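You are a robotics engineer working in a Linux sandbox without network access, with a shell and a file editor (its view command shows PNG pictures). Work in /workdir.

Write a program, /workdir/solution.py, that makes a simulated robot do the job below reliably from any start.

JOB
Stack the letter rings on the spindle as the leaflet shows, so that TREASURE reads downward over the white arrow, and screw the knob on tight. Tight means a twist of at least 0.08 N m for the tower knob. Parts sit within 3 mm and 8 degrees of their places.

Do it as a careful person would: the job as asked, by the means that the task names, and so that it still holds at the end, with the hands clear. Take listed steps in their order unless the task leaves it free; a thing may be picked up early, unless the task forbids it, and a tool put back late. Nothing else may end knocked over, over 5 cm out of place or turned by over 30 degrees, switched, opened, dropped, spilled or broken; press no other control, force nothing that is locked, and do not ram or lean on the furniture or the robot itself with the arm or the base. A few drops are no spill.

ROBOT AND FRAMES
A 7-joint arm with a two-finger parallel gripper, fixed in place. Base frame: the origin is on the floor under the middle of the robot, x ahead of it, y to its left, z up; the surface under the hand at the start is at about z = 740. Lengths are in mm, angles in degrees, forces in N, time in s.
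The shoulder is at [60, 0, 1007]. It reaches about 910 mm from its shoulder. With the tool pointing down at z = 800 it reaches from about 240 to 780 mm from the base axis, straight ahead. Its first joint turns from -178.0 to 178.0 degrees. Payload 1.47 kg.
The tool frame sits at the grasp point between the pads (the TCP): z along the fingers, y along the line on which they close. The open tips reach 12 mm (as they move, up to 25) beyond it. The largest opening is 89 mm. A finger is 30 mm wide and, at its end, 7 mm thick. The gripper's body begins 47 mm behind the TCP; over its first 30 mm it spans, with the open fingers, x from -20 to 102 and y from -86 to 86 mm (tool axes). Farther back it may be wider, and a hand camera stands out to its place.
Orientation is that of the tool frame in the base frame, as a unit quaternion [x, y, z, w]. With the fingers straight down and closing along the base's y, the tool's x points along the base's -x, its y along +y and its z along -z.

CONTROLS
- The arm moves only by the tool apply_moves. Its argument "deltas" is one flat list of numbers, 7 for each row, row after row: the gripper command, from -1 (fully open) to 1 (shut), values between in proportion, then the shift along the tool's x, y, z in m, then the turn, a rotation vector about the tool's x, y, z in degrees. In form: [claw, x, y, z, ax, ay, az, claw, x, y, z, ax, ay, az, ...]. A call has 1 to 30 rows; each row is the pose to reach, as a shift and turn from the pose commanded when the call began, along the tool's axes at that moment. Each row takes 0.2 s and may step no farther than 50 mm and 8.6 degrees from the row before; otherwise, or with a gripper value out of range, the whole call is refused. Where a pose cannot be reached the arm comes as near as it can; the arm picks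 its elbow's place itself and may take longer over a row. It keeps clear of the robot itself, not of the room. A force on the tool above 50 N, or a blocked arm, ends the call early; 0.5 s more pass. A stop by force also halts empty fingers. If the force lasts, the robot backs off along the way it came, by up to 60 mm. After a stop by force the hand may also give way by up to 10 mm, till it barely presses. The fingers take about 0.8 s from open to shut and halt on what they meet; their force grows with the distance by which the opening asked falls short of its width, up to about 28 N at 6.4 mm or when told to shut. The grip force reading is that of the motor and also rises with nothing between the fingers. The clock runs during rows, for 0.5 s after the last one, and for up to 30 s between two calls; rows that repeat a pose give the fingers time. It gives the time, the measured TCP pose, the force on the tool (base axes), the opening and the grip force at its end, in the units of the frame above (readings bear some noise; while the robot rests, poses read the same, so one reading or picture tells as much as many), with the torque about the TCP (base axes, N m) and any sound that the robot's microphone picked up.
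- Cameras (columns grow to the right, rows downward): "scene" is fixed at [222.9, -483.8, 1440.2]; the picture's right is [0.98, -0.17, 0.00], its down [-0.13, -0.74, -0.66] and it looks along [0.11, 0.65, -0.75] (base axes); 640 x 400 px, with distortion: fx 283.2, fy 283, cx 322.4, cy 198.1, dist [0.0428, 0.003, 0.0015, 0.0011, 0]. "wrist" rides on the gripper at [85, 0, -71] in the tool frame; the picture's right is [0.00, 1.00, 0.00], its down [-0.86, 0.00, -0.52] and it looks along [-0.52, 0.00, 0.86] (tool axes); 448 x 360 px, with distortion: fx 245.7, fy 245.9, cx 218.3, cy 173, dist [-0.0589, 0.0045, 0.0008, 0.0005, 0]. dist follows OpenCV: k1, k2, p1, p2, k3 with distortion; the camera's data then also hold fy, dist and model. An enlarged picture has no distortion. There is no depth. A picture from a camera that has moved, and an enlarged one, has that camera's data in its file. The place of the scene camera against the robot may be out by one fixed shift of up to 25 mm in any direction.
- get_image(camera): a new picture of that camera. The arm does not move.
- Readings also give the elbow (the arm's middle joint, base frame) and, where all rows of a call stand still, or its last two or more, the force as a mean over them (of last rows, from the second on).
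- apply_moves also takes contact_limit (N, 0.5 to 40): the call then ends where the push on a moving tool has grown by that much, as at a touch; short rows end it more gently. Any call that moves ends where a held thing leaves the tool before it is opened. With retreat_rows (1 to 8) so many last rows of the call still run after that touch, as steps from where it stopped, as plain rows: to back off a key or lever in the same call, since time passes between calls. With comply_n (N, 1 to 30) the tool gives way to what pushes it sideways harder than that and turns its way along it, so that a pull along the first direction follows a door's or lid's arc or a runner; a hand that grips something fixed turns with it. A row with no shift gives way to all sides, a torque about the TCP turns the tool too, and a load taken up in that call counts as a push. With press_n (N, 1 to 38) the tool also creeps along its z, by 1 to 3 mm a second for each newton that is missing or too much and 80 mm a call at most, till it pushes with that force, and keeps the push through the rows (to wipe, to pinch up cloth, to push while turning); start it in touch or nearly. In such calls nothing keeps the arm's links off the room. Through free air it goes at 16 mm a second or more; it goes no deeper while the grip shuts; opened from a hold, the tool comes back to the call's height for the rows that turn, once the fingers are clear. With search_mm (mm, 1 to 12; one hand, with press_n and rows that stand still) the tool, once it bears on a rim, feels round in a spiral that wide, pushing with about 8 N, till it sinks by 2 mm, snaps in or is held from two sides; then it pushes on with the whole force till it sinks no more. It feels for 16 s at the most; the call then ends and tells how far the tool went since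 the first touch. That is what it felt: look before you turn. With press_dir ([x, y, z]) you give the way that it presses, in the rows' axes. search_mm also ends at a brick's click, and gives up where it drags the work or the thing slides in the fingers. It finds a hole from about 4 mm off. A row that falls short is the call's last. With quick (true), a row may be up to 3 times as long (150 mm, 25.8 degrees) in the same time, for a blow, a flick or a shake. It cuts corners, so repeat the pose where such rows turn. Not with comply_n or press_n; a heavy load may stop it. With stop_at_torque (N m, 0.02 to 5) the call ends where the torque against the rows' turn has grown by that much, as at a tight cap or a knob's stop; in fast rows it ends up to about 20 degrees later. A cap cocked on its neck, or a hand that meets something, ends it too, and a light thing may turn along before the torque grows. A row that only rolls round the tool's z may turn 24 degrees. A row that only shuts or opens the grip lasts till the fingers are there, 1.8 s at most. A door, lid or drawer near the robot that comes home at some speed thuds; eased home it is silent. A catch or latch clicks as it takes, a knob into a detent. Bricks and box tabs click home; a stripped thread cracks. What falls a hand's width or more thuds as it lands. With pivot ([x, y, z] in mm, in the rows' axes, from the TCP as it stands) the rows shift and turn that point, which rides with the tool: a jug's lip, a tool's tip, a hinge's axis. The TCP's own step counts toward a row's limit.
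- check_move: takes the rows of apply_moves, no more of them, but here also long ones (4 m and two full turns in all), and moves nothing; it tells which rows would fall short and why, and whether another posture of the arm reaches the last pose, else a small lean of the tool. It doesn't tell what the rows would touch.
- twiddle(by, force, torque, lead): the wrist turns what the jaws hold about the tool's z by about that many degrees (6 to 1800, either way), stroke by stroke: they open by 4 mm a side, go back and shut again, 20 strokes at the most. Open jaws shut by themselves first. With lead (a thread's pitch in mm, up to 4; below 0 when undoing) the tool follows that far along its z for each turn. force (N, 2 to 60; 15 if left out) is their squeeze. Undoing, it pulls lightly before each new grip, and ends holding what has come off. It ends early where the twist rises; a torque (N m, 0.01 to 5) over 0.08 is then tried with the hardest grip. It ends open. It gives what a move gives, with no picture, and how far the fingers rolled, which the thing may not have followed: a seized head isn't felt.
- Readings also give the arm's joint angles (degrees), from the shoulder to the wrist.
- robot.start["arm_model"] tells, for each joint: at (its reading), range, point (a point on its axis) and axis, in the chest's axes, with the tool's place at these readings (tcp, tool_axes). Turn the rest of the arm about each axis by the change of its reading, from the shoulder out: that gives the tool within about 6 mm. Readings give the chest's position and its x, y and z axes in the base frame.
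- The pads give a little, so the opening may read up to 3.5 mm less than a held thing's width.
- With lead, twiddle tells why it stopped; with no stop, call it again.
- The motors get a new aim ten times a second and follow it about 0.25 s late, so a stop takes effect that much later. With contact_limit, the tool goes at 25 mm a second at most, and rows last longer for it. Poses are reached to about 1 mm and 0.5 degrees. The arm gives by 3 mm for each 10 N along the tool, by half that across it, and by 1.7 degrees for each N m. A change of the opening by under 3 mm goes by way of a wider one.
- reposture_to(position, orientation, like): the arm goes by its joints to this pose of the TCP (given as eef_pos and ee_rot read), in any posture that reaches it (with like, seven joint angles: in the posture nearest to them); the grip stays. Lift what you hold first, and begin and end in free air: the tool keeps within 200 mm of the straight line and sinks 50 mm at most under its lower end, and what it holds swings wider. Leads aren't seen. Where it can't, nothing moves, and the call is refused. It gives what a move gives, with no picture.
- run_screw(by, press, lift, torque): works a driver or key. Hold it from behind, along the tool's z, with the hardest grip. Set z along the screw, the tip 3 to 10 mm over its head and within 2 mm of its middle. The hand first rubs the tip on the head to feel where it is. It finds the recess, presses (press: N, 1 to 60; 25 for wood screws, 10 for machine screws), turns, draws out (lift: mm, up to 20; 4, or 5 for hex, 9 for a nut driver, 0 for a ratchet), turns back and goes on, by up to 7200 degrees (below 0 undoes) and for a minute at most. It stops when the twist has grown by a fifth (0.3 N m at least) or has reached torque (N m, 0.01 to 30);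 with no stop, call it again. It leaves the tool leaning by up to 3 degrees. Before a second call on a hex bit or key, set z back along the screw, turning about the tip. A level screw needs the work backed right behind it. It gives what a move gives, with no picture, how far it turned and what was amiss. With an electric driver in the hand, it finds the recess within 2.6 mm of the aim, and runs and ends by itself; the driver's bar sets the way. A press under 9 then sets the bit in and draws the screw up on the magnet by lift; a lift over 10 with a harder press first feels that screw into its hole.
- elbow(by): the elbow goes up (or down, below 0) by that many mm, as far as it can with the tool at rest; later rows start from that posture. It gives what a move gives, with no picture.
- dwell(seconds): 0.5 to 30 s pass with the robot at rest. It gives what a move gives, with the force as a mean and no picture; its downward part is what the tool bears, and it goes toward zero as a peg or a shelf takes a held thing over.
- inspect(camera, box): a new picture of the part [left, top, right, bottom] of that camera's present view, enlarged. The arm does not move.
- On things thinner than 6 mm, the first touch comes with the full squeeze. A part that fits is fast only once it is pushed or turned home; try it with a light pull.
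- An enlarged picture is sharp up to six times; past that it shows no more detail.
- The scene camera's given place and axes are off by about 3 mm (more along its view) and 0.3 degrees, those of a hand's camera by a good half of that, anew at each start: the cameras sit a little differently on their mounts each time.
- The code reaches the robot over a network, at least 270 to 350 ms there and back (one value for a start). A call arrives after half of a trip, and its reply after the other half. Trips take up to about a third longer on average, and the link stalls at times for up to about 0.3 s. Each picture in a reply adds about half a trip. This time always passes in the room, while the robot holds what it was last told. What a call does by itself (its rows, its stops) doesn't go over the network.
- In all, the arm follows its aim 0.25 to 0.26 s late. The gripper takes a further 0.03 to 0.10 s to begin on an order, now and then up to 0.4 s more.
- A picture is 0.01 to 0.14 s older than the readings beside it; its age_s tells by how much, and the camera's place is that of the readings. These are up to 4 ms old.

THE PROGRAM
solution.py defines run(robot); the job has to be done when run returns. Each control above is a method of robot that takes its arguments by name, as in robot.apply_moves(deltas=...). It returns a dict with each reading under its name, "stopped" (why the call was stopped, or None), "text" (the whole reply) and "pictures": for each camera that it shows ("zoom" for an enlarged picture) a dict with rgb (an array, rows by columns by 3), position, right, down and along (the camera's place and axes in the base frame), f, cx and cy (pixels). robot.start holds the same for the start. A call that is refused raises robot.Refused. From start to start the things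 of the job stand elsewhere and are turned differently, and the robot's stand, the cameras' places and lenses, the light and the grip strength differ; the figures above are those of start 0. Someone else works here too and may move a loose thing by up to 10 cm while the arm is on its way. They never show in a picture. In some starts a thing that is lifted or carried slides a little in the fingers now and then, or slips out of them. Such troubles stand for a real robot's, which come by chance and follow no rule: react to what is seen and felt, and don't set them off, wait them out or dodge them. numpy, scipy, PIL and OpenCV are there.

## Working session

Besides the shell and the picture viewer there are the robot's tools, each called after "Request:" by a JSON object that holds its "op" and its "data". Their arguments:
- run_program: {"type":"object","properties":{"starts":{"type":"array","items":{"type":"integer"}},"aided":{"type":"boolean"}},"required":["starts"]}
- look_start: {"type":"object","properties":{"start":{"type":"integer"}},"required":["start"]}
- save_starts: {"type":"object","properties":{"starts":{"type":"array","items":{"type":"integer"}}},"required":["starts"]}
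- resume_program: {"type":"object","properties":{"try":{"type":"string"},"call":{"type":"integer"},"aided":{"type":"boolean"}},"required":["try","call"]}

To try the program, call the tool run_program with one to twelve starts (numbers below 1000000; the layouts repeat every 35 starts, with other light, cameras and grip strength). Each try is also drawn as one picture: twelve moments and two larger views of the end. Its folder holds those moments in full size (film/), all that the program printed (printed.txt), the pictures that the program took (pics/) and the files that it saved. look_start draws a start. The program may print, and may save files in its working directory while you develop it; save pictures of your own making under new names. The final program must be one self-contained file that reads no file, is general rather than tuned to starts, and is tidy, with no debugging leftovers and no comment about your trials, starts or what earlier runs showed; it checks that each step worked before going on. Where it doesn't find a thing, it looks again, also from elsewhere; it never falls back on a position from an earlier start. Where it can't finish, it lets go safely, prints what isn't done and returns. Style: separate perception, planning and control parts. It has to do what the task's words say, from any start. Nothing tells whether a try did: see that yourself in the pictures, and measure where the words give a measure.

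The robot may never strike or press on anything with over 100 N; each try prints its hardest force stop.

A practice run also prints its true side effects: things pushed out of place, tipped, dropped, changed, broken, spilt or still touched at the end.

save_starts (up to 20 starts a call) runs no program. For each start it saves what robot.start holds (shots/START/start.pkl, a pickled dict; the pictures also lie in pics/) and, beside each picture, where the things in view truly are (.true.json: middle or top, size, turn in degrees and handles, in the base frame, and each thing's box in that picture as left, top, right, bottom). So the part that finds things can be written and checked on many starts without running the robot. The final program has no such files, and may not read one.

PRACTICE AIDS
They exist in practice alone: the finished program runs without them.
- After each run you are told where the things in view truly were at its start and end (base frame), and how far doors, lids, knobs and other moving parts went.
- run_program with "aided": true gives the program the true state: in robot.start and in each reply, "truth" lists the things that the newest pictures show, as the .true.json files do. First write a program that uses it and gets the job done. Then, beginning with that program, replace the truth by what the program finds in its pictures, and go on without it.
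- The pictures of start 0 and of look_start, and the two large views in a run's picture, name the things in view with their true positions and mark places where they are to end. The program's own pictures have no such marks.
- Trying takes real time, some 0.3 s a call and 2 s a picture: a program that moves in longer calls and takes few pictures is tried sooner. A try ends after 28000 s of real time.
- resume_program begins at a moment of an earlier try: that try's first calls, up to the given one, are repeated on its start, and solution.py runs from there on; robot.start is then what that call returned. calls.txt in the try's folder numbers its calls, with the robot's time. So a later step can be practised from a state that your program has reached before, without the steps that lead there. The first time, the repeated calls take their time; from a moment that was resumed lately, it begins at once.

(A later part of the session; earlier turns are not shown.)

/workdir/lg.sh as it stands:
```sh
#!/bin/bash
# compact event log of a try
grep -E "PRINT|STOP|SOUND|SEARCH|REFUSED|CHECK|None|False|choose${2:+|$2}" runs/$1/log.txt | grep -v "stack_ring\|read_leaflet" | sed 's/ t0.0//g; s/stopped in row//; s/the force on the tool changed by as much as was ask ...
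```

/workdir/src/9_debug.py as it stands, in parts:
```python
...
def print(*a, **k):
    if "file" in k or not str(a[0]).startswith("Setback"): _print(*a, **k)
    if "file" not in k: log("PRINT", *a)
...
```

```bash
cd /workdir; cat src/5_job.py src/9_debug.py
```

```text
# =====================================================================================================================
# The job
# =====================================================================================================================

TRIES = 10
HEADING_TOLERANCE = 2.5
STROKE_SWIVEL = 140.0
TIGHT = 0.15  # well over the 0.08 N m that counts as tight


class Job:
    def __init__(self, robot):
        self.robot = robot
        self.arm, self.eye = Arm(robot), Eye(robot)
        self.scene = Scene()
        self.planner = Planner(self.scene)
        self.middle = None
        self.held = None  # the name of the thing in the hand, and the stance in which it was taken
        self.last_seen = {}
        self.done = []

    def run(self):
        try:
            self.persist("look over the table", self.survey)
            self.persist("calibrate the hand's camera", self.calibrate)
            self.persist("measure the base", self.measure_base)
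            for name in self.scene.order:
                self.persist(f"stack the {name} ring", self.stack_ring, name)
                self.done.append(name)
            self.persist("screw the knob on", self.screw_knob_on)
            self.done.append(KNOB)
        except Unfinished as trouble:
            missing = [name for name in [*(self.scene.order or RINGS), KNOB] if name not in self.done]
            print(f"Not finished: could not {trouble}. Not in place: {', '.join(missing)}.")
        else:
            print(f"Done: {WORD} stands over the arrow and the knob is tight.")
        self.withdraw()

    def persist(self, what, step, *arguments):
        """Repeat a step till it reports that its aim is reached."""
        for _ in range(TRIES):
            try:
                if step(*arguments):
                    return
            except (Setback, self.robot.Refused) as trouble:
                print(f"Setback while trying to {what}: {trouble}")
                self.recover()
        raise Unfinished(what)

    # ---- Getting about -----------------------------------------------------------------------------------------------

    def rise(self):
        stance = self.arm.stance
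        if stance.point[2] < TRAVEL_Z - 3:
            self.arm.move(stance.at_height(TRAVEL_Z), step=25)

    def travel(self, goal):
        self.rise()
        corners = self.planner.route(self.arm.stance, goal)
        if corners is None:
            raise Setback("there is no free way for the hand")
        self.arm.move(*corners)

    def untwist(self):
        if self.arm.twisted:
            self.travel(Stance(round_shoulder(450, bearing(self.arm.stance.point), SURVEY_Z)))
            try:
                self.arm.untwist()
            except self.robot.Refused:
                self.arm.lift_elbow()

    def recover(self):
        """Put back what the hand still holds, and get it up and clear."""
        for action in (self.put_back, self.let_go, self.rise):
            try:
                action()
            except (Setback, self.robot.Refused) as trouble:
                print(f"Setback while clearing the hand: {trouble}")

    def withdraw(self):
        try:
            self.rise()
            self.travel(Stance(round_shoulder(420, bearing(self.arm.stance.point), TRAVEL_Z + 100)))
        except (Setback, self.robot.Refused) as trouble:
            print(f"The hand stays where it is: {trouble}")

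    # ---- Looking -----------------------------------------------------------------------------------------------------

    def survey(self):
        scene_view = View(self.robot.get_image(camera="scene")["pictures"]["scene"])
        middle = middle_of_work(scene_view)
        self.middle = self.arm.stance.point if middle is None else middle
        self.search([LEAFLET, BASE, *RINGS, KNOB])
        return True

    def search(self, names, near=None):
        """Look for these things from one stance after another, till all of them are found."""
        stances = self.planner.survey_views(self.middle)
        if near is not None:
            stances = [s.at_height(TRAVEL_Z + 90) for s in self.planner.views_of(near)[:1]] + stances
        if not self.held:
            self.arm.width = WIDE_OPEN
        for stance in stances:
            self.untwist()
            if self.planner.route(self.arm.stance, stance) is None:
                continue
            self.travel(stance)
            self.look_for([name for name in names if not self.scene.has(name)])
            if all(map(self.scene.has, names)):
                return
        raise Setback("not found: " + ", ".join(name for name in names if not self.scene.has(name)))

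    def look_for(self, names):
        """Enter into the scene those of the named things that show from where the hand is."""
        scene, view = self.scene, self.eye.view()
        if LEAFLET in names:
            scene.leaflet, scene.order = read_leaflet(view) or (None, [])
        places = likely_places(view, [name for name in names if name != LEAFLET])
        for score, name, point in sorted(((score, name, point) for name in places for score, point in places[name]),
                                         key=lambda place: -place[0]):
            taken = any(level_distance(point, pose.p) < 20 for pose in scene.loose.values())
            hidden = scene.leaflet is not None and behind_leaflet(scene.leaflet, view.camera.p, point)
            if scene.has(name) or score < 0.66 or taken or hidden:
                continue
            if name == BASE:
                guess = Pose.level([*point[:2], TABLE_Z + BASE_HEIGHT], self.last_seen.get(BASE, Pose(point)).heading)
                scene.base, _ = read_base(self.eye.close_up(view, guess.p, 110), guess, scene.stacked, reach=24)
            else:
                height = KNOB_HEIGHT if name == KNOB else RING_HEIGHT
                self.read_loose(view, name, Pose([*point[:2], TABLE_Z + height / 2]), reach=16)

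    def read_loose(self, view, name, guess, reach=10, freedom=LYING, spin=180):
        """Measure a ring or the knob near the guess, and enter it into the scene or strike it out."""
        close = self.eye.close_up(view, guess.p, RING_RADIUS + reach + 4)
        pose = read_knob(close, guess, reach) if name == KNOB else read_ring(close, name, guess, freedom, reach, spin)
        self.scene.loose.pop(name, None)
        if pose is not None:
            self.scene.loose[name] = self.last_seen[name] = pose
        return pose

    def calibrate(self):
        """Find how the camera really sits on the hand, by looking at one ring from several sides."""
        self.find_again(*RINGS)
        name = min(RINGS, key=lambda n: abs(level_distance(self.scene.loose[n].p, SHOULDER) - 480)
                   - 100 * len(self.planner.calibration_views(self.scene.loose[n].p)))
        ring, sightings = self.scene.loose[name], []
        for stance in self.planner.calibration_views(ring.p):
            self.travel(stance)
            close = self.eye.close_up(self.eye.view(), ring.p, 38)
            pose = read_ring(close, name, ring, spin=9)
            if pose is not None:
                sightings.append((close, pose))
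        result = calibrate_mount(name, sightings) if len(sightings) >= 4 else None
        if result is None:
            del self.scene.loose[name]
            raise Setback(f"the views of the {name} ring don't agree")
        self.eye.mount, self.scene.loose[name] = result
        return True

    def find_again(self, *names):
        """Search for those of the named things whose places aren't known."""
        lost = [name for name in names if not self.scene.has(name)]
        if lost:
            self.search(lost, self.last_seen[lost[0]].p if lost[0] in self.last_seen else None)

    def track_base(self, view):
        """Measure the base again from where the hand is. Tells whether its arrow showed."""
        scene, known = self.scene, self.scene.base
        close = self.eye.close_up(view, known.p, 90)
        scene.base, arrow = read_base(close, known, scene.stacked + 1, reach=16)
        self.last_seen[BASE] = scene.base or known
        return arrow

    def measure_base(self):
        """Look straight down on the base, to know where its spindle stands and where its arrow points."""
        self.find_again(BASE)
        for stance in self.planner.views_of(self.scene.base.p, self.arm.swivel)[:3]:
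            self.travel(stance)
            if self.track_base(self.eye.view()):
                return True
            if self.scene.base is None:
                break
        return False

    # ---- Taking and setting down -------------------------------------------------------------------------------------

    def choose(self, moves):
        """The first of these (grip, release) pairs that has a free way and that the arm's joints allow."""
        self.rise()
        self.untwist()
        for grip, release in moves:
            above, over = grip.at_height(TRAVEL_Z), release.at_height(TRAVEL_Z)
            there, on = self.planner.route(self.arm.stance, above), self.planner.route(above, over)
            if there and on and self.arm.can_reach([*there, grip, above, *on, release]):
                return grip, release
        raise Setback("no grip is in reach")

    def take(self, name, grip):
        """Come down on a thing, watching it on the way, and grip it. False if it isn't as planned any more."""
        arm, planned = self.arm, self.scene.loose[name]
        threaded = self.scene.on_spindle(planned)
        arm.width = open_width(name)
        self.travel(grip.at_height(TRAVEL_Z))
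        for height in (0.7,) if threaded else (32.0, 0.0):
            thing = self.read_loose(self.eye.view(), name, planned, freedom=LOOSE if threaded else LYING, spin=30)
            if thing is None:
                raise Setback(f"the {name} is not where it was")
            twist = 0.0 if name == KNOB else wrap(thing.heading - planned.heading)
            if level_distance(thing.p, planned.p) > 6 or abs(twist) > 5:
                self.rise()
                return False
            stance = Stance.facing([*thing.p[:2], planned.p[2] + height], grip.heading + twist, grip.lean)
            arm.move(stance.at_height(arm.stance.point[2]))
            if arm.feel_to(stance, 5) and arm.stance.point[2] > stance.point[2] + 2.5:
                self.planner.tried.append(grip)
                self.scene.loose.clear()
                raise Setback("the hand touched something on its way down")
        del self.scene.loose[name]
        arm.grip(0.0)
        self.held = (name, stance)
        if not self.holds():
            self.planner.tried.append(grip)
            raise Setback(f"the fingers closed to {arm.opening:.0f} mm")
        return True

    def holds(self):
        width = 2 * (KNOB_RADIUS if self.held[0] == KNOB else RING_RADIUS)
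        return width - 5 < self.arm.opening < width + 2

    def let_go(self):
        if self.arm.width == 0:
            self.arm.grip(open_width(self.held[0]) if self.held else WIDE_OPEN)
        self.held = None

    def set_down(self, stance):
        self.travel(stance.at_height(TRAVEL_Z))
        self.arm.feel_to(stance, 5)
        self.last_seen[self.held[0]] = Pose(stance.point)
        self.let_go()

    def shift(self, name, release):
        """Set the held thing down at a handier place, and see how it lies there."""
        self.set_down(release)
        self.rise()
        self.read_loose(self.eye.view(), name, Pose(release.point))

    def put_back(self):
        if self.held and self.holds() and self.arm.stance.point[2] > self.held[1].point[2] + 3:
            self.set_down(self.held[1])

    def carry_to_spindle(self, release):
        """Bring what is held over the spindle, checking on the way that the tower stands where it stood."""
        scene = self.scene
        self.travel(self.planner.base_view(release))
        view = self.eye.view()
        if scene.stacked:
            top = scene.order[scene.stacked - 1]
            expected = scene.seat(top)
            seen = read_ring(self.eye.close_up(view, expected.p, 36), top, expected, reach=6, spin=9)
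        else:
            expected = scene.base
            seen, _ = read_base(self.eye.close_up(view, expected.p, 90), expected, 0)
        if seen is None or level_distance(seen.p, expected.p) > 2.5 or abs(wrap(seen.heading - expected.heading)) > 4:
            scene.base = None
            raise Setback("the tower is not as it was")
        self.travel(release.at_height(TRAVEL_Z))
        self.arm.rest()

    # ---- Rings -------------------------------------------------------------------------------------------------------

    def stack_ring(self, name):
        """One move of a ring toward its seat. True once it is seen to lie there, turned the right way."""
        scene = self.scene
        if not scene.has(BASE) or not scene.has(name):
            self.look_at_stack(name)
        self.find_again(name, *[other for other in [*RINGS, KNOB] if other not in self.done and other != name])
        if not self.is_seated(name):
            ring = scene.loose[name]
            grip, release = self.choose(self.planner.ring_moves(name))
            short = wrap(scene.seat(name).heading - ring.heading - release.heading + grip.heading)
            if not self.take(name, grip):
                return False
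            if not scene.on_spindle(Pose(release.point)):
                self.shift(name, release)
                return False
            if scene.on_spindle(ring):
                self.turn_on_spindle(name, release)
            else:
                self.thread_on(name, release, short)
                scene.vacated.append(ring.p)
            self.let_go()
            self.look_at_stack(name)
        if not self.is_seated(name):
            return False
        del scene.loose[name]
        scene.stacked += 1
        return True

    def is_seated(self, name):
        ring = self.scene.loose.get(name)
        if ring is None or self.scene.base is None:
            return False
        seat = self.scene.seat(name)
        return (self.scene.on_spindle(ring) and abs(ring.p[2] - seat.p[2]) < 3
                and abs(wrap(ring.heading - seat.heading)) < HEADING_TOLERANCE)

    def look_at_stack(self, name):
        """From over the spindle, measure the base and see whether and how this ring lies on it."""
        self.persist("measure the base", self.measure_base)
        seat = self.scene.seat(name)
        ring = self.read_loose(self.eye.view(), name, seat, reach=6, freedom=LOOSE)
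        if ring is not None and abs(ring.p[2] - seat.p[2]) < 3:
            self.scene.loose[name] = Pose.level([*ring.p[:2], seat.p[2]], ring.heading)

    def ring_in_hand(self, name):
        """The held ring's pose as the camera sees it."""
        guess = Pose(self.arm.stance.point)
        ring = read_ring(self.eye.close_up(self.eye.view(), guess.p, 38), name, guess, LOOSE, reach=12)
        if ring is None:
            raise Setback("the ring doesn't show in the hand")
        return ring if ring.tilt > 4 else Pose.level(ring.p, ring.heading)

    def thread_on(self, name, release, short):
        """Lower the held ring over the spindle to its seat, leaving it this many degrees short of its turn."""
        arm, seat = self.arm, self.scene.seat(name).moved(0, -short * UP)
        self.carry_to_spindle(release)
        for _ in range(3):
            goal = Stance.of(seat * self.ring_in_hand(name).inverse() * arm.tool, release.swivel)
            arm.move(goal.at_height(TRAVEL_Z - 5))
            if self.find_shaft(goal, seat) and self.lower_ring(goal, seat):
                return
            self.rise()
            arm.rest()
        raise Setback("the ring doesn't go over the spindle")

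    def find_shaft(self, goal, seat):
        """Get the ring's close bore past the thread and over the shaft's shoulder, feeling round for it if need be."""
        arm = self.arm
        shoulder = goal.point[2] - seat.p[2] + self.scene.base.p[2] + SHAFT_TOP + RING_HEIGHT / 2
        if arm.feel_to(goal.at_height(shoulder + 5), 5):
            return False
        for options in ({}, {"search_mm": 3}):
            arm.press_down(4, **options)
            if arm.stance.point[2] < shoulder - 3:
                return True
        return False

    def lower_ring(self, goal, seat):
        """Lower the ring along the shaft, with the fingertips above the ring below. True if it has come down."""
        arm = self.arm
        fingertips = goal.tool(hand_points(2 * RING_RADIUS))[:, 2].min()
        lowest = goal.point[2] + max(0.0, seat.p[2] - RING_HEIGHT / 2 + 0.8 - fingertips)
        for _ in range(4):
            if arm.stance.point[2] < lowest + 1.5:
                break
            arm.feel_to(arm.stance.at_height(lowest), 9)
        return arm.stance.point[2] < lowest + 5

    def turn_on_spindle(self, name, release):
        """Turn the held ring round the spindle, just clear of the ring below, and seat it."""
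        arm, taken = self.arm, self.arm.stance
        goal = Stance.facing([*taken.point[:2], release.point[2] + 0.7], release.heading, release.lean)
        arm.move(taken.at_height(taken.point[2] + 2.5), step=5)
        arm.move(goal.at_height(taken.point[2] + 2.5), angle_step=4)
        self.lower_ring(goal, self.scene.seat(name))

    # ---- Knob --------------------------------------------------------------------------------------------------------

    def screw_knob_on(self):
        """One move of the knob: to a handier place, or onto the thread. True once it is tight."""
        if not self.scene.has(BASE):
            self.persist("measure the base", self.measure_base)
        self.find_again(KNOB)
        grip, release = self.choose(self.planner.knob_moves())
        if not self.take(KNOB, grip):
            return False
        if not self.scene.on_spindle(Pose(release.point)):
            self.shift(KNOB, release)
            return False
        self.carry_to_spindle(release)
        self.set_on_thread()
        self.run_down()
        self.tighten()
        self.let_go()
        return True

    def set_on_thread(self):
        """Lower the held knob onto the spindle's end, with the wrist wound back for a full stroke."""
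        arm, end = self.arm, self.scene.base([0, 0, SPINDLE_TOP + KNOB_HEIGHT / 2])
        arm.move(Stance(end, STROKE_SWIVEL).at_height(TRAVEL_Z - 8))
        arm.rest()
        stance = arm.stance
        sides = stance.heading + np.r_[-50:51:4, 130:231:4]
        knob = read_knob(self.eye.close_up(self.eye.view(), stance.point, 30), Pose(stance.point), 8, sides)
        if knob is None or level_distance(knob.p, stance.point) > 1.8:
            raise Setback("the knob has moved in the fingers")
        arm.move(Stance(end, STROKE_SWIVEL).at_height(end[2] + 4))
        if not arm.feel_to(arm.stance.at_height(end[2] - 7), 3):
            raise Setback("the knob didn't meet the thread")

    def run_down(self):
        """Screw the knob down stroke by stroke, more slowly near the end, till the torque rises."""
        arm, turned = self.arm, 0.0
        while turned < 3200:
            angle, stopped = arm.roll(arm.swivel + STROKE_SWIVEL, 22 if turned < 1600 else 10, THREAD_LEAD,
                                      stop_at_torque=0.1 if turned < 1600 else 0.07)
            turned += angle
            if stopped and "torque" not in stopped:
                raise Setback(stopped)
            if stopped and arm.wrench(3)[1] > 0.03:
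                return
            if not stopped:
                self.grip_anew()
        raise Setback("the knob turns without getting tight")

    def grip_anew(self):
        arm = self.arm
        arm.grip(42.0)
        arm.roll(arm.swivel - STROKE_SWIVEL, 22)
        arm.grip(0.0)
        if not self.holds():
            raise Setback("the knob is not on the spindle")

    def tighten(self):
        """Turn in small steps till the torque is reached, pressing down so that the loose base doesn't turn along."""
        arm = self.arm
        if arm.swivel < 60 - STROKE_SWIVEL:
            self.grip_anew()
        arm.move(arm.stance.at_height(arm.stance.point[2] - 2.5))
        for _ in range(12):
            torque = arm.wrench(5)[1]
            if torque >= TIGHT:
                return
            arm.roll(np.clip((TIGHT + 0.02 - torque) / 0.008, 3, 10), 1.5)
        raise Setback("the knob doesn't get tight")


def run(robot):
    Job(robot).run()


# ---------------- development only
import time, pickle, sys, json
_q = open('q.txt', 'w', buffering=1)
np.set_printoptions(precision=1, suppress=True, linewidth=200)
_log = open("log.txt", "w", buffering=1)
class Spy:
    def __init__(s, robot):
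        s.r = robot; s.start = robot.start; s.Refused = robot.Refused; s.n = 0; s.t = 0; s.t0 = time.time(); s.truth = {}
    def __getattr__(s, name):
        f = getattr(s.r, name)
        def call(**kw):
            s.n += 1
            try: r = f(**kw)
            except s.Refused as e:
                log("REFUSED", name, e); raise
            if "t" in r:
                s.t = r["t"]
                _q.write(json.dumps([s.n, name, r["t"], r["joint angles"], r["elbow"], r["eef_pos"], r["ee_rot"], len(kw.get("deltas", [])) // 7, r["contact_force"], r["opening"]]) + "\n")
            if "the tool went since the first touch" in r: log("SEARCH", r["the tool went since the first touch"])
            if r.get("stopped"): log("STOP", r["stopped"][:70], r.get("eef_pos"), r.get("contact_force"), r.get("moment"), r.get("opening"))
            for k in r:
                if "sound" in k or "heard" in k or "microph" in k: log("SOUND", k, r[k])
            if name in ("reposture_to", "elbow"): log("POSTURE", name, r["joint angles"], r["text"].split("\n")[-1][:60])
            if name == "check_move" and "short" in r["text"]: log("CHECK", r["text"][:160])
            if name == "get_image" and "truth" in r: s.truth = r["truth"]
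            if r.get("pictures"): s.pic = s.n
            return r
        return call
def log(*a):
    print(f"[{SPY.n} t{SPY.t:.0f} w{time.time()-SPY.t0:.0f}]", *a, file=_log)
def show(v):
    if isinstance(v, Pose): return f"P{v.p} h{v.heading:.1f} t{v.tilt:.1f}"
    if isinstance(v, Stance): return f"S{v.point} s{v.swivel:.0f} l{v.lean:.0f}"
    if isinstance(v, (tuple, list)): return "(" + ", ".join(map(show, v[:8])) + ")"
    if isinstance(v, View): return ""
    if isinstance(v, float): return f"{v:.3f}"
    if isinstance(v, np.ndarray): return np.array2string(v, precision=2)
    return str(v)
def near(p):
    T = [(np.linalg.norm(np.array(t["centre"]) - p), t) for t in SPY.truth if "base" not in t["name"]]
    if not T: return ""
    d, t = min(T, key=lambda x: x[0])
    return f"TRUE {t['centre']} h{wrap(t['yaw']-90):.0f} t{t['tilt']}" if d < 25 else ""
def trace(owner, name, args=()):
    f = getattr(owner, name) if not isinstance(owner, dict) else owner[name]
    def g(*a, **k):
        r = f(*a, **k)
        extra = near(r.p) if isinstance(r, Pose) else ""
        if name == "read_base": extra = str([(t["centre"], wrap(t["yaw"]-90)) for t in SPY.truth if "base" in t["name"]] or "")
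        log(name, *[show(a[i]) for i in args if i < len(a)], "->", show(r), extra)
        return r
    if isinstance(owner, dict): owner[name] = g
    else: setattr(owner, name, g)
for n, a in (("read_ring", (1,)), ("read_knob", (1,)), ("read_base", ()), ("read_leaflet", ()), ("calibrate_mount", (0,))): trace(globals(), n, a)
for n, a in (("choose", ()), ("take", (1,)), ("holds", ()), ("lower_ring", (1,)), ("find_shaft", ()), ("stack_ring", (1,))): trace(Job, n, a)
for n, a in (("roll", (1,)), ("wrench", ())): trace(Arm, n, a)
_print = print
def print(*a, **k):
    if "file" in k or not str(a[0]).startswith("Setback"): _print(*a, **k)
    if "file" not in k: log("PRINT", *a)
def run(robot):
    global SPY
    SPY = Spy(robot)
    Job(SPY).run()
    log("END")
```

```bash
cd /workdir; cat dev/exp.py; for s in 15 26; do echo == $s; W=200 ./lg.sh 019_start$s "RESULT|RECKONED|FAILED|POSTURE|reposture|elbow"| tail -30; tail -5 runs/019_start$s/printed.txt; done
```

```text
def run(robot):
    global SPY
    SPY = Spy(robot); J = Job(SPY); arm, sc, pl = J.arm, J.scene, J.planner
    J.persist("a", J.survey); J.persist("b", J.calibrate); J.persist("c", J.measure_base)
    rng = np.random.default_rng(int(abs(sc.loose[KNOB].p[1])))
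    count = [0]
    def true_of(name):
        others = [p.p for n, p in sc.loose.items() if n != name]
        T = [t for t in SPY.truth if ("knob" if name == KNOB else "ring") in t["name"] and (name == KNOB or all(np.linalg.norm(t["centre"] - p) > 7 for p in others))]
        return T[0] if len(T) == 1 else None
    def shoot(name, point, tag):
        J.untwist()
        J.travel(pl.views_of(point)[0].at_height(TRAVEL_Z + 90))
        v = J.eye.view(); t = true_of(name)
        log("RESULT", tag, name, t)
        if t is None: return None
        p = np.array(t["centre"]); pics = [v.picture]
        for s in pl.views_of(p)[:1] + pl.views_round(p):
            J.travel(s); pics.append(J.eye.close_up(J.eye.view(), p, 45).picture)
        count[0] += 1
        pickle.dump(dict(name=name, truth=t, pics=pics, mount=J.eye.mount, tag=tag, base=(sc.base.p, sc.base.heading), all=SPY.truth,
                         pose=(sc.loose[name].p, sc.loose[name].R) if name in sc.loose else None), open(f"f{count[0]:02d}.pkl", "wb"))
        return t
    def blind(name):
        thing = sc.loose[name]
        grip, release = J.choose(pl.righting_moves(name))
        arm.width = open_width(name); J.travel(grip.at_height(TRAVEL_Z))
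        log("touch", arm.feel_to(grip, 5)); arm.grip(0.0); J.held = (name, grip); del sc.loose[name]
        log("opening", arm.opening)
        J.set_down(release)
        sc.loose[name] = release.tool * grip.tool.inverse() * thing
        J.rise(); log("RECKONED", show(sc.loose[name]))
    names = list(RINGS); rng.shuffle(names)
    for name in (names[0], KNOB):
        try:
            sc.loose[name] = sc.loose[name] * Pose([0, 0, 0], turn([180, 0, 0]))
            for k in range(2):
                blind(name); shoot(name, sc.loose[name].p, f"tip{k}")
        except (Setback, SPY.Refused) as e:
            log("FAILED", name, e); J.recover()
    for k, name in enumerate(names[1:7]):
        try:
            grip = best_first(list(pl.grips(name, (LEAN, 0.0))))[0][0]
            if not J.take(name, grip) and not J.take(name, best_first(list(pl.grips(name, (LEAN, 0.0))))[0][0]): continue
            side = toward(rng.uniform(0, 360))
            target = [sc.base.p + side * 66, sc.base.p - side * 45, sc.base.p + side * 11, sc.loose[names[7]].p + side * 25, grip.point, grip.point][k]
            s = Stance(target, float(rng.uniform(-40, 40)), LEAN if k < 4 or grip.lean == 0 else float(rng.uniform(-20, 10))).at_height(TRAVEL_Z)
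            J.travel(s); J.let_go(); arm.rest()
            t = shoot(name, target, f"drop{k}")
            if t: sc.loose[name] = Pose(t["centre"])
        except (Setback, SPY.Refused, IndexError) as e:
            log("FAILED", name, repr(e)); J.recover()
== 15
[35 t64] POSTURE reposture_to [65.2, -5.4, 0.2, 104.7, -0.3, 80.9, 0.1] chest axes: [[1.0, 0.0, 0.0], [0.0, 1.0, 0.0], [0.0, 0.0, 1.
[37 t66] choose -> (S[527.9 404.9 746.7] s92 l60, S[281.2 468.9 754.1] s43 l-30) 
[39 t77] touch False
[45 t97] RECKONED P[287.4 450.2 764. ] h-161.8 t90.0
[47 t101] RESULT tip0 yellow {'name': 'letter ring', 'centre': [287.0, 453.0, 764.0], 'size': [48.0, 48.0, 13.0], 'yaw': -161.0, 'tilt': 90, 'foot_top_z': [730.0, 798.0]}
[58 t119] POSTURE reposture_to [48.2, -5.8, -2.7, 105.2, 0.3, 80.5, -0.3] chest axes: [[1.0, 0.0, 0.0], [0.0, 1.0, 0.0], [0.0, 0.0, 1.
[60 t120] choose -> (S[290.8 439.8 746.1] s46 l60, S[286.9 451.6 747.1] s45 l-30) 
[62 t132] touch False
[66 t148] STOP 21: F [288.0, 450.9, 773.1] [0.5, 0.1, 0.6] [0.02, 0.04, 0.0] 46.5
[68 t152] RECKONED P[287.4 450.2 746.5] h-110.6
[70 t155] RESULT tip1 yellow None
[71 t155] choose -> (S[444. 509.1 749.2] s7 l60, S[195.6 507.1 747.8] s88 l-30) 
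[73 t170] touch False
[77 t178] FAILED knob the arm fell short of its aim
[83 t196] FAILED blue Setback('the arm fell short of its aim')
[85 t200] FAILED teal Setback('the arm fell short of its aim')
[87 t203] FAILED red Setback('the arm fell short of its aim')
[89 t206] FAILED purple Setback('the arm fell short of its aim')
[91 t209] FAILED orange Setback('the arm fell short of its aim')
[93 t212] FAILED pink Setback('the arm fell short of its aim')
== 26
[8 t10] read_ring orange -> None 
[34 t61] !! b: the arm fell short of its aim
[45 t78] !! b: the arm fell short of its aim
[56 t96] !! b: the arm fell short of its aim
[67 t114] !! b: the arm fell short of its aim
[78 t131] !! b: the arm fell short of its aim
[89 t149] !! b: the arm fell short of its aim
[100 t166] !! b: the arm fell short of its aim
[111 t184] !! b: the arm fell short of its aim
[122 t202] !! b: the arm fell short of its aim
[133 t219] !! b: the arm fell short of its aim
    J.persist("a", J.survey); J.persist("b", J.calibrate); J.persist("c", J.measure_base)
                              ~~~~~~~~~^^^^^^^^^^^^^^^^^^
  File "solution.py", line 1079, in persist
    raise Unfinished(what)
<run_path>.Unfinished: b
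```

```bash
cd /workdir; cat > dev/q.py <<'E'
import sys, json, numpy as np
np.set_printoptions(precision=0, suppress=True, linewidth=200)
a,b=int(sys.argv[2]),int(sys.argv[3])
for l in open(f'runs/{sys.argv[1]}/q.txt'):
    r=json.loads(l)
    if a<=r[0]<=b: print(r[0], r[1][:6], r[2], np.array(r[3]), 'el',np.array(r[4]), 'p',np.array(r[5]), 'n',r[7], 'F',np.array(r[8]), r[9])
E
python dev/q.py 019_start15 58 85; echo; python dev/q.py 019_start26 1 46; sed -n 1,30p runs/019_start26/log.txt | cut -c1-170
```

```text
58 repost 118.6 [ 48.  -6.  -3. 105.   0.  80.  -0.] el [  76.   13. 1304.] p [ 375.  321. 1078.] n 0 F [-0.  1.  0.] 63.9
59 dwell 120.0 [ 48.  -6.  -3. 105.   0.  80.  -0.] el [  76.   13. 1304.] p [ 375.  321. 1078.] n 0 F [ 0. -0. -0.] 63.9
61 apply_ 124.3 [  83.   -1.  -38.  140.   86.   50. -131.] el [  96.   32. 1302.] p [295. 427. 926.] n 15 F [ 0.  1. -1.] 63.9
62 apply_ 131.7 [  76.   30.  -34.  135.  109.   67. -154.] el [ 132.  174. 1237.] p [295. 428. 765.] n 22 F [ 0. -0.  1.] 63.9
63 apply_ 133.6 [  76.   30.  -34.  135.  109.   67. -154.] el [ 132.  174. 1237.] p [295. 428. 765.] n 3 F [ 0.  1. -0.] 46.5
64 apply_ 136.2 [  80.   -1.  -36.  140.   87.   50. -131.] el [  95.   33. 1301.] p [294. 428. 926.] n 9 F [-0.  1. -1.] 46.5
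65 apply_ 140.2 [ 93.  31. -28.  86.  -6.  89. -41.] el [  75.  194. 1238.] p [286. 451. 928.] n 15 F [-0.  0. -0.] 46.5
66 apply_ 147.6 [ 91.  43. -25.  94.  -2.  70. -38.] el [  79.  236. 1192.] p [288. 451. 773.] n 21 F [0. 0. 1.] 46.5
67 apply_ 149.0 [ 91.  43. -25.  94.  -2.  70. -38.] el [  79.  236. 1192.] p [288. 451. 773.] n 3 F [0. 0. 0.] 63.7
68 apply_ 151.7 [ 92.  31. -27.  86.  -6.  89. -41.] el [  78.  192. 1235.] p [287. 451. 929.] n 9 F [0. 0. 0.] 63.7
69 apply_ 155.3 [ 81. -18. -19. 144. -17.  14.  12.] el [  68.  -46. 1300.] p [ 285.  447. 1019.] n 14 F [ 1. -1.  0.] 63.7
72 apply_ 163.1 [ 175.  -46. -107.  129.   35.  -39.  -68.] el [ 286.   31. 1196.] p [438. 499. 926.] n 8 F [ 1.  0. -1.] 49.7
73 apply_ 170.4 [ 175.  -90. -107.  122.   18.  -56.  -93.] el [354.  27. 990.] p [438. 499. 768.] n 21 F [0. 0. 1.] 49.7
74 apply_ 172.3 [ 175.  -90. -107.  122.   18.  -56.  -93.] el [354.  27. 990.] p [438. 499. 769.] n 3 F [0. 0. 1.] 29.6
75 apply_ 175.0 [172. -70. -90. 124.  46. -53. -99.] el [ 339.   12. 1106.] p [437. 499. 926.] n 9 F [-0.  0.  0.] 29.6
76 apply_ 176.6 [ 175.  -58.  -91.  109.   87.  -39. -134.] el [ 314.   31. 1161.] p [406. 508. 928.] n 22 F [ 1. -1. -0.] 29.6
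77 dwell 178.4 [ 175.  -58.  -91.  109.   87.  -39. -134.] el [ 314.   31. 1161.] p [406. 508. 929.] n 0 F [1. 1. 1.] 29.6
78 apply_ 180.3 [172. -68. -92. 124.  45. -52. -96.] el [ 335.   15. 1118.] p [438. 499. 927.] n 5 F [1. 0. 0.] 29.6
79 apply_ 187.7 [ 175.  -91. -106.  122.   18.  -56.  -94.] el [356.  24. 988.] p [438. 498. 769.] n 21 F [-1. -1.  0.] 29.6
80 apply_ 189.6 [ 175.  -91. -106.  122.   18.  -56.  -94.] el [356.  24. 988.] p [438. 499. 769.] n 3 F [-1.  2.  1.] 49.6
81 apply_ 192.3 [172. -70. -91. 123.  46. -53. -98.] el [ 338.   14. 1112.] p [438. 500. 926.] n 9 F [-2. -0.  0.] 49.6
82 apply_ 193.9 [175. -64. -93. 122.  50. -47. -98.] el [ 327.   32. 1133.] p [412. 521. 926.] n 14 F [-1.  0. -0.] 63.7
83 dwell 195.8 [175. -64. -93. 122.  50. -47. -98.] el [ 327.   32. 1133.] p [411. 521. 926.] n 0 F [ 0. -0. -1.] 63.7
84 apply_ 197.9 [ 175.  -60.  -89.  102.   98.  -51. -144.] el [ 316.   34. 1156.] p [428. 466. 930.] n 11 F [ 0.  0. -0.] 63.7
85 dwell 199.8 [ 175.  -60.  -89.  102.   98.  -51. -144.] el [ 316.   29. 1154.] p [428. 466. 930.] n 0 F [ 0.  0. -0.] 63.7

2 apply_ 8.3 [ 34. -32.  -6. 151.  43.   8. -51.] el [ -26.  -65. 1284.] p [ 483.  191. 1078.] n 23 F [1. 0. 1.] 88.7
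3 apply_ 9.9 [ 24. -29.  10. 154.  46.  -7. -37.] el [ -32.  -30. 1290.] p [ 488.  190. 1079.] n 4 F [ 1.  0. -0.] 88.7
14 apply_ 26.0 [-20. -28.  24. 138.  23.  31. -17.] el [ -23.   54. 1287.] p [ 534.   48. 1082.] n 7 F [ 0.  0. -0.] 88.7
18 apply_ 33.8 [  4. -32.  34. 138.  34.  34. -25.] el [ -60.   23. 1279.] p [ 413.  318. 1082.] n 11 F [ 0. -0.  1.] 88.7
20 apply_ 37.7 [-10. -30.  27. 129.  18.  59. -15.] el [ -44.   40. 1283.] p [ 447.  172. 1082.] n 7 F [0. 0. 0.] 88.7
22 apply_ 42.0 [ 63. -20. -27. 153.  33. -29. -33.] el [  60.  -62. 1300.] p [ 521.  206. 1077.] n 9 F [-0. -0.  0.] 88.7
24 apply_ 48.4 [ 43.  46.   0.  70. 141. -79. -63.] el [ 240.  169. 1175.] p [519. 208. 929.] n 15 F [-0. -0. -0.] 88.7
27 apply_ 52.0 [  23.   31.   18.   57.  153.  -84. -116.] el [ 230.   92. 1232.] p [ 526.  203. 1082.] n 8 F [-0.  0.  0.] 88.7
30 apply_ 56.1 [   2.   46.   44.   68.  149.  -77. -160.] el [ 295.   45. 1184.] p [520. 205. 925.] n 10 F [ 0.  0. -0.] 88.7
33 apply_ 59.3 [ -18.   63.  103.   74.  112.  -95. -175.] el [ 320.  -28. 1154.] p [ 521.  207. 1033.] n 10 F [ 0. -1.  0.] 88.7
34 dwell 61.1 [ -18.   63.  103.   74.  112.  -95. -175.] el [ 320.  -28. 1154.] p [ 522.  207. 1032.] n 0 F [ 0. -1. -0.] 88.7
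35 apply_ 66.0 [ 22.  50.  38.  74. 117. -91. -50.] el [ 281.  125. 1162.] p [517. 209. 930.] n 20 F [-0. -1. -0.] 88.7
38 apply_ 69.6 [   6.   37.   53.   60.  132.  -90. -105.] el [ 256.   64. 1222.] p [ 525.  203. 1080.] n 8 F [-0. -0.  0.] 88.7
41 apply_ 73.5 [  -6.   54.   64.   70.  133.  -83. -151.] el [ 312.   19. 1162.] p [520. 206. 926.] n 10 F [-0.  1. -0.] 88.7
44 apply_ 76.7 [ -17.   62.  103.   74.  113.  -95. -175.] el [ 319.  -28. 1152.] p [ 521.  207. 1033.] n 10 F [-0. -1.  0.] 88.7
45 dwell 78.5 [ -17.   62.  102.   74.  113.  -95. -175.] el [ 319.  -28. 1152.] p [ 521.  207. 1033.] n 0 F [-0. -1.  0.] 88.7
46 apply_ 83.5 [ 23.  50.  37.  74. 117. -91. -50.] el [ 280.  127. 1163.] p [518. 210. 929.] n 20 F [ 0.  1. -1.] 88.7
[4 t10 w13] read_leaflet -> None 
[5 t10 w19] read_base -> (P[644.3 302.3 765. ] h-179.8 t0.0, True) [([645.0, 300.0, 811.0], -180.0)]
[6 t10 w20] read_ring blue -> P[651.5 443.6 746.5] h43.7 t0.0 TRUE [653.0, 442.0, 746.0] h44 t0
[7 t10 w22] read_ring red -> P[560.2 625.8 746.5] h21.6 t0.0 TRUE [562.0, 625.0, 746.0] h22 t0
[8 t10 w24] read_ring orange -> None 
[9 t10 w27] read_ring yellow -> P[520.8 204.9 746.5] h45.4 t0.0 TRUE [521.0, 202.0, 746.0] h45 t0
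[10 t10 w29] read_ring green -> P[713.  176.4 746.5] h-174.9 t0.0 TRUE [714.0, 173.0, 746.0] h-175 t0
[11 t10 w31] read_ring teal -> P[605.2 158.  746.5] h35.6 t0.0 TRUE [605.0, 155.0, 746.0] h36 t0
[12 t10 w34] read_ring orange -> P[552.6 464.3 746.5] h0.1 t0.0 TRUE [554.0, 462.0, 746.0] h0 t0
[13 t10 w35] read_knob P[720.    7.5 749. ] h0.0 t0.0 -> P[720.9   5.3 749. ] h0.0 t0.0 TRUE [721.0, 2.0, 749.0] h50 t0
[15 t26 w38] read_leaflet -> None 
[16 t26 w41] read_ring pink -> P[575.5  69.8 746.5] h-70.7 t0.0 TRUE [575.0, 68.0, 746.0] h-71 t0
[17 t26 w43] read_ring purple -> P[468.1 346.3 746.5] h-143.2 t0.0 TRUE [468.0, 345.0, 746.0] h-143 t0
[19 t34 w47] read_leaflet -> None 
[21 t38 w50] read_leaflet -> None 
[23 t42 w55] read_leaflet -> (P[834.2 321.3 740. ] h-0.3 t0.0, (purple, orange, teal, red, green, pink, yellow, blue)) 
[26 t48 w61] read_ring yellow -> P[523.4 202.  746.5] h45.4 t0.0 TRUE [521.0, 202.0, 746.0] h45 t0
[29 t52 w65] read_ring yellow -> P[522.  204.  746.5] h45.3 t0.0 TRUE [521.0, 202.0, 746.0] h45 t0
[32 t56 w69] read_ring yellow -> P[520.  204.2 746.5] h45.3 t0.0 TRUE [521.0, 202.0, 746.0] h45 t0
[34 t61 w71] PRINT Setback while trying to b: the arm fell short of its aim
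[37 t66 w75] read_ring yellow -> P[523.3 202.1 746.5] h45.4 t0.0 TRUE [521.0, 202.0, 746.0] h45 t0
[40 t70 w78] read_ring yellow -> P[522.  204.3 746.5] h45.3 t0.0 TRUE [521.0, 202.0, 746.0] h45 t0
[43 t74 w82] read_ring yellow -> P[520.2 203.9 746.5] h45.3 t0.0 TRUE [521.0, 202.0, 746.0] h45 t0
[45 t78 w84] PRINT Setback while trying to b: the arm fell short of its aim
[48 t84 w89] read_ring yellow -> P[523.3 201.8 746.5] h45.4 t0.0 TRUE [521.0, 202.0, 746.0] h45 t0
[51 t87 w92] read_ring yellow -> P[522.1 204.2 746.5] h45.3 t0.0 TRUE [521.0, 202.0, 746.0] h45 t0
[54 t91 w95] read_ring yellow -> P[519.9 203.9 746.5] h45.3 t0.0 TRUE [521.0, 202.0, 746.0] h45 t0
[56 t96 w98] PRINT Setback while trying to b: the arm fell short of its aim
[59 t101 w102] read_ring yellow -> P[523.1 202.  746.5] h45.4 t0.0 TRUE [521.0, 202.0, 746.0] h45 t0
[62 t105 w105] read_ring yellow -> P[522.1 204.1 746.5] h45.3 t0.0 TRUE [521.0, 202.0, 746.0] h45 t0
```

```bash
cd /workdir; for s in 1 9 19; do echo == $s; W=170 ./lg.sh 019_start$s "RESULT|RECKONED|FAILED|POSTURE|opening"| sed "s/'name': //; s/'size'.*'yaw'/yaw/; s/, 'foot.*//; s/chest axes.*//" ; done
```

```text
== 1
[37 t57] choose -> (S[ 576.8 -334.6 746.7] s8 l60, S[ 489.6 -291.1 754.1] s-43 l-30) 
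[39 t75] touch False
[40 t77] opening 47.4
[45 t96] RECKONED P[ 485.3 -271.9 764. ] h12.4 t90.0
[47 t102] POSTURE reposture_to [-32.0, -5.8, -1.9, 104.9, -0.2, 80.9, 0.2] 
[50 t106] RESULT tip0 yellow {'letter ring', 'centre': [481.0, -272.0, 764.0], yaw: 13.0, 'tilt': 90
[60 t115] choose -> (S[ 481.1 -252.7 754.1] s133 l-30, S[563.6 139.2 746.8] s-45 l60) 
[62 t132] touch False
[63 t134] opening 46.6
[67 t151] STOP 22: F [553.9, 143.8, 767.1] [0.9, 0.4, 0.7] [-0.02, -0.04, -0.01] 46.2
[69 t155] RECKONED P[564. 139. 746.5] h-33.0
[71 t158] RESULT tip1 yellow {'letter ring', 'centre': [565.0, 137.0, 746.0], yaw: -134.0, 'tilt': 180
[82 t177] POSTURE reposture_to [-1.6, -5.9, -0.5, 105.1, -0.1, 80.7, -0.2] 
[84 t179] choose -> (S[444.2 19.3 747. ] s-63 l60, S[514.8 92.1 747.8] s43 l-30) 
[86 t190] touch False
[87 t192] opening 30.1
[92 t212] RECKONED P[504.8 77.9 755.3] h144.9 t90.0
[94 t216] RESULT tip0 knob {'tower knob', 'centre': [508.0, 75.0, 755.0], yaw: 145.0, 'tilt': 90
[104 t226] choose -> (S[496. 65.3 747.8] s-134 l-30, S[502.4 79.6 747. ] s-45 l60) 
[106 t242] touch False
[107 t244] opening 29.6
[112 t264] RECKONED P[504.8 77.9 751. ] h-95.1
[114 t265] RESULT tip1 knob {'tower knob', 'centre': [505.0, 79.0, 749.0], yaw: -141.0, 'tilt': 180
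[136 t302] SOUND heard thud
[140 t311] POSTURE reposture_to [0.0, -5.5, -3.2, 104.4, -0.5, 81.2, 0.4] 
[143 t315] RESULT drop0 purple {'letter ring', 'centre': [782.0, -35.0, 746.0], yaw: -175.0, 'tilt': 0
[168 t356] SOUND heard thud
[171 t360] RESULT drop1 green {'letter ring', 'centre': [620.0, -15.0, 772.0], yaw: 157.0, 'tilt': 0
[196 t398] RESULT drop2 red {'letter ring', 'centre': [723.0, -313.0, 753.0], yaw: 8.0, 'tilt': 163
[210 t415] FAILED pink Setback('the arm fell short of its aim')
[223 t442] SOUND heard thud
[226 t452] POSTURE reposture_to [-7.6, -5.3, -7.5, 104.6, -1.0, 80.7, 0.7] 
[229 t455] RESULT drop4 orange {'letter ring', 'centre': [589.0, -206.0, 746.0], yaw: -148.0, 'tilt': 0
[252 t492] STOP 9: the held thing left the tool; the commanded pose is [666.9, 109.2, 929.8] [-0.4, 0.0, 0.2] [0.01, -0.01, 0.01] 0.1
[252 t492] FAILED blue Setback(' 9: the held thing left the tool; the commanded pose is now the measured one')
[252 t492] holds -> False 
== 9
[35 t53] choose -> (S[396.8 146.2 747.1] s-0 l-30, S[441. 262.4 746.1] s46 l60) 
[37 t70] touch False
[38 t72] opening 47.5
[43 t90] RECKONED P[442.8 273.2 764.1] h-9.5 t90.0
[45 t93] RESULT tip0 pink {'letter ring', 'centre': [441.0, 273.0, 764.0], yaw: 171.0, 'tilt': 90
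[55 t104] choose -> (S[446. 292.6 754.1] s43 l-30, S[442.3 273.3 746.8] s-45 l60) 
[57 t118] touch False
[58 t119] opening 46.1
[63 t139] RECKONED P[442.8 273.2 746.5] h-135.7
[65 t142] RESULT tip1 pink {'letter ring', 'centre': [443.0, 273.0, 746.0], yaw: 126.0, 'tilt': 180
[75 t153] choose -> (S[578.1 -4.2 747. ] s60 l60, S[591.9 10.6 747.8] s44 l-30) 
[77 t168] touch False
[78 t170] opening 29.2
[83 t188] RECKONED P[579.5 -1.6 755.3] h-45.2 t90.0
[85 t195] POSTURE reposture_to [4.0, -5.4, -2.5, 104.5, -0.3, 81.1, 0.2] 
[88 t199] RESULT tip0 knob {'tower knob', 'centre': [579.0, -3.0, 755.0], yaw: 135.0, 'tilt': 90
[98 t208] choose -> (S[575.3 -5.8 747. ] s45 l60, S[587.4 -9.6 747.8] s-44 l-30) 
[100 t222] touch False
[101 t224] opening 28.7
[106 t243] RECKONED P[579.5 -1.6 752.3] h-165.2
[108 t250] POSTURE reposture_to [-1.6, -5.6, 0.4, 104.5, 0.2, 81.2, 0.1] 
[111 t253] RESULT tip1 knob {'tower knob', 'centre': [580.0, -1.0, 749.0], yaw: 0.0, 'tilt': 180
[133 t292] SOUND heard thud
[136 t298] POSTURE reposture_to [36.7, -5.5, -1.9, 104.3, -0.3, 81.4, 0.2] 
[139 t302] RESULT drop0 purple {'letter ring', 'centre': [462.0, 331.0, 746.0], yaw: 20.0, 'tilt': 180
[161 t340] SOUND heard thud
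[164 t343] RESULT drop1 orange {'letter ring', 'centre': [631.0, 274.0, 772.0], yaw: -16.0, 'tilt': 0
[189 t384] SOUND heard thud
[192 t390] POSTURE reposture_to [31.0, -5.6, -1.7, 104.8, -0.2, 80.7, 0.4] 
[195 t394] RESULT drop2 green {'letter ring', 'centre': [720.0, 346.0, 759.0], yaw: -162.0, 'tilt': 0
[220 t434] SOUND heard thud
[223 t437] RESULT drop3 teal {'letter ring', 'centre': [644.0, 343.0, 772.0], yaw: -102.0, 'tilt': 180
[234 t451] FAILED teal Setback('the arm fell short of its aim')
[247 t479] SOUND heard thud
[250 t488] POSTURE reposture_to [7.5, -6.2, 3.4, 105.4, 0.3, 80.7, -0.3] 
[253 t492] RESULT drop4 yellow None
[264 t517] FAILED red Setback('there is no free way for the hand')
== 19
[39 t74] POSTURE reposture_to [28.6, -5.9, 1.0, 105.3, 0.0, 80.5, 0.1] 
[41 t75] choose -> (S[389.8 263. 747.1] s14 l-30, S[386.3 286.7 746.1] s-91 l60) 
[43 t85] touch False
[44 t87] opening 46.3
[49 t107] RECKONED P[393.3 278.3 764.1] h39.9 t90.0
[51 t110] RESULT tip0 pink {'letter ring', 'centre': [394.0, 279.0, 764.0], yaw: -140.0, 'tilt': 90
[61 t120] choose -> (S[400.3 269.9 746.1] s91 l60, S[393.5 279.8 747.1] s45 l-30) 
[63 t135] touch False
[64 t137] opening 46.7
[66 t144] STOP 17: the held thing left the tool; the commanded pose is [393.6, 280.0, 931.7] [-0.6, -0.2, 0.0] [0.01, 0.0, -0.01] 0.2
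[66 t144] SOUND heard thud
[66 t144] FAILED pink 17: the held thing left the tool; the commanded pose is now the measured one
[66 t144] holds -> False 
[69 t156] POSTURE reposture_to [39.2, -6.0, 0.6, 105.6, 0.1, 80.1, 0.0] 
[71 t158] choose -> (S[598.5 104.2 747. ] s49 l60, S[382.2 291.6 747.8] s88 l-30) 
[73 t168] touch False
[74 t170] opening 29.0
[77 t185] STOP 20: F [381.1, 290.9, 782.2] [0.2, -0.3, 1.6] [0.02, -0.02, -0.03] 29.0
[79 t189] RECKONED P[393.3 278.3 755.3] h39.9 t90.0
[81 t194] RESULT tip0 knob {'tower knob', 'centre': [415.0, 251.0, 749.0], yaw: -154.0, 'tilt': 0
[91 t205] choose -> (S[403.2 266.5 747.8] s-88 l-30, S[391.5 280.5 747. ] s-90 l60) 
[93 t220] touch False
[94 t222] opening 0.1
[97 t236] STOP 21: F [384.2, 289.5, 772.9] [-0.2, -0.4, 1.6] [-0.04, 0.0, 0.01] 0.1
[99 t240] RECKONED P[393.3 278.3 751. ] h9.9
[101 t243] RESULT tip1 knob {'tower knob', 'centre': [422.0, 246.0, 749.0], yaw: -160.0, 'tilt': 0
[123 t280] SOUND heard thud
[126 t287] POSTURE reposture_to [31.9, -5.9, -0.8, 105.5, 0.0, 80.6, -0.4] 
[129 t291] RESULT drop0 yellow None
[136 t305] read_ring red -> None 
[136 t305] FAILED red Setback('the red is not where it was')
[149 t333] STOP 8: the held thing left the tool; the commanded pose is [641.2, 368.0, 931.0] [0.1, 2.0, 1.1] [-0.12, 0.0, -0.06] 0.4
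[149 t333] SOUND heard thud
[149 t333] FAILED purple Setback(' 8: the held thing left the tool; the commanded pose is now the measured one')
[149 t333] holds -> False 
[163 t359] SOUND heard thud
[166 t362] RESULT drop3 orange None
[179 t388] SOUND heard thud
[182 t392] RESULT drop4 green None
[195 t420] SOUND heard thud
[198 t425] RESULT drop5 teal None
```

```bash
cd /workdir; cat dev/load.py; python - <<'E'
import pickle, numpy as np
s=pickle.load(open('shots/0/start.pkl','rb'))
m=s['arm_model']
import json
print(json.dumps(m)[:2500])
E
grep -h "left the tool" runs/*/log.txt | grep STOP | cut -c1-200; grep -l "left the tool" runs/*/log.txt; ls runs/019_start19 runs/019_start1 runs/019_start9 runs/019_start15
```

```text
import glob,pickle,json,time,sys,warnings
exec(compile(''.join(open(f).read() for f in sorted(glob.glob('/workdir/src/[1-5]_*.py'))),'src','exec'))
def L(f): return pickle.load(open(f,'rb'))
np.set_printoptions(precision=2,suppress=True,linewidth=200)
RUNS=sorted(glob.glob('/workdir/runs/01[23]_start*'))
def things(run):
    T=[t for t in L(run+'/sc.pkl')['truth'] if 'ring' in t['name'] or 'knob' in t['name']]
    return dict(zip(list(RINGS)+[KNOB],T))
{"at": [25.86, 1.9, 9.88, 110.78, -0.4, 67.36, -144.11], "range": [[-175.0, 175.0], [-116.0, 118.0], [-175.0, 175.0], [-3.0, 181.0], [-175.0, 175.0], [-95.0, 178.0], [-175.0, 175.0]], "point": [[60.0, 0.0, 0.0], [60.0, 0.0, 0.0], [68.7, 4.2, 292.8], [111.3, 34.9, 291.1], [391.9, 237.2, 230.8], [391.9, 237.2, 230.8], [453.6, 281.7, 133.8]], "axis": [[0.0, 0.0, 1.0], [-0.4361, 0.8999, 0.0], [0.0298, 0.0145, 0.9995], [-0.584, 0.8118, 0.0057], [0.7479, 0.5407, -0.3851], [-0.5862, 0.8102, -0.0007], [0.0004, -0.0006, -1.0]], "slides": [false, false, false, false, false, false, false], "tcp": [453.6, 281.6, -16.0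], "tool_axes": [[-1.0, 0.0001, -0.0004], [0.0001, 1.0, -0.0006], [0.0004, -0.0006, -1.0]]}
[172 t312 w363] STOP stopped in row 10: the held thing left the tool; the commanded pose is [645.6, 302.2, 930.1] [-0.3, 1.8, 0.3] [-0.09, 0.0, -0.08] 0.0
[136 t242 w285] STOP stopped in row 8: the held thing left the tool; the commanded pose is  [240.2, 710.1, 911.5] [0.4, 0.8, 2.2] [-0.1, 0.15, -0.02] 0.0
[339 t567 w709] STOP stopped in row 9: the held thing left the tool; the commanded pose is  [182.1, 632.9, 927.9] [-1.8, 0.7, -1.2] [-0.01, -0.08, -0.06] 0.0
[252 t492 w424] STOP stopped in row 9: the held thing left the tool; the commanded pose is  [666.9, 109.2, 929.8] [-0.4, 0.0, 0.2] [0.01, -0.01, 0.01] 0.1
[66 t144 w143] STOP stopped in row 17: the held thing left the tool; the commanded pose is [393.6, 280.0, 931.7] [-0.6, -0.2, 0.0] [0.01, 0.0, -0.01] 0.2
[149 t333 w283] STOP stopped in row 8: the held thing left the tool; the commanded pose is  [641.2, 368.0, 931.0] [0.1, 2.0, 1.1] [-0.12, 0.0, -0.06] 0.4
runs/018_start0/log.txt
runs/018_start15/log.txt
runs/019_start1/log.txt
runs/019_start19/log.txt
runs/019_start1:
calls.txt
f01.pkl
f02.pkl
f03.pkl
f04.pkl
f05.pkl
f06.pkl
f07.pkl
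f08.pkl
film
film.png
log.txt
pics
printed.txt
q.txt
solution.py

runs/019_start15:
calls.txt
f01.pkl
film
film.png
log.txt
pics
printed.txt
q.txt
solution.py

runs/019_start19:
calls.txt
f01.pkl
f02.pkl
f03.pkl
film
film.png
log.txt
pics
printed.txt
q.txt
solution.py

runs/019_start9:
calls.txt
f01.pkl
f02.pkl
f03.pkl
f04.pkl
f05.pkl
f06.pkl
f07.pkl
film
film.png
log.txt
pics
printed.txt
q.txt
solution.py
```

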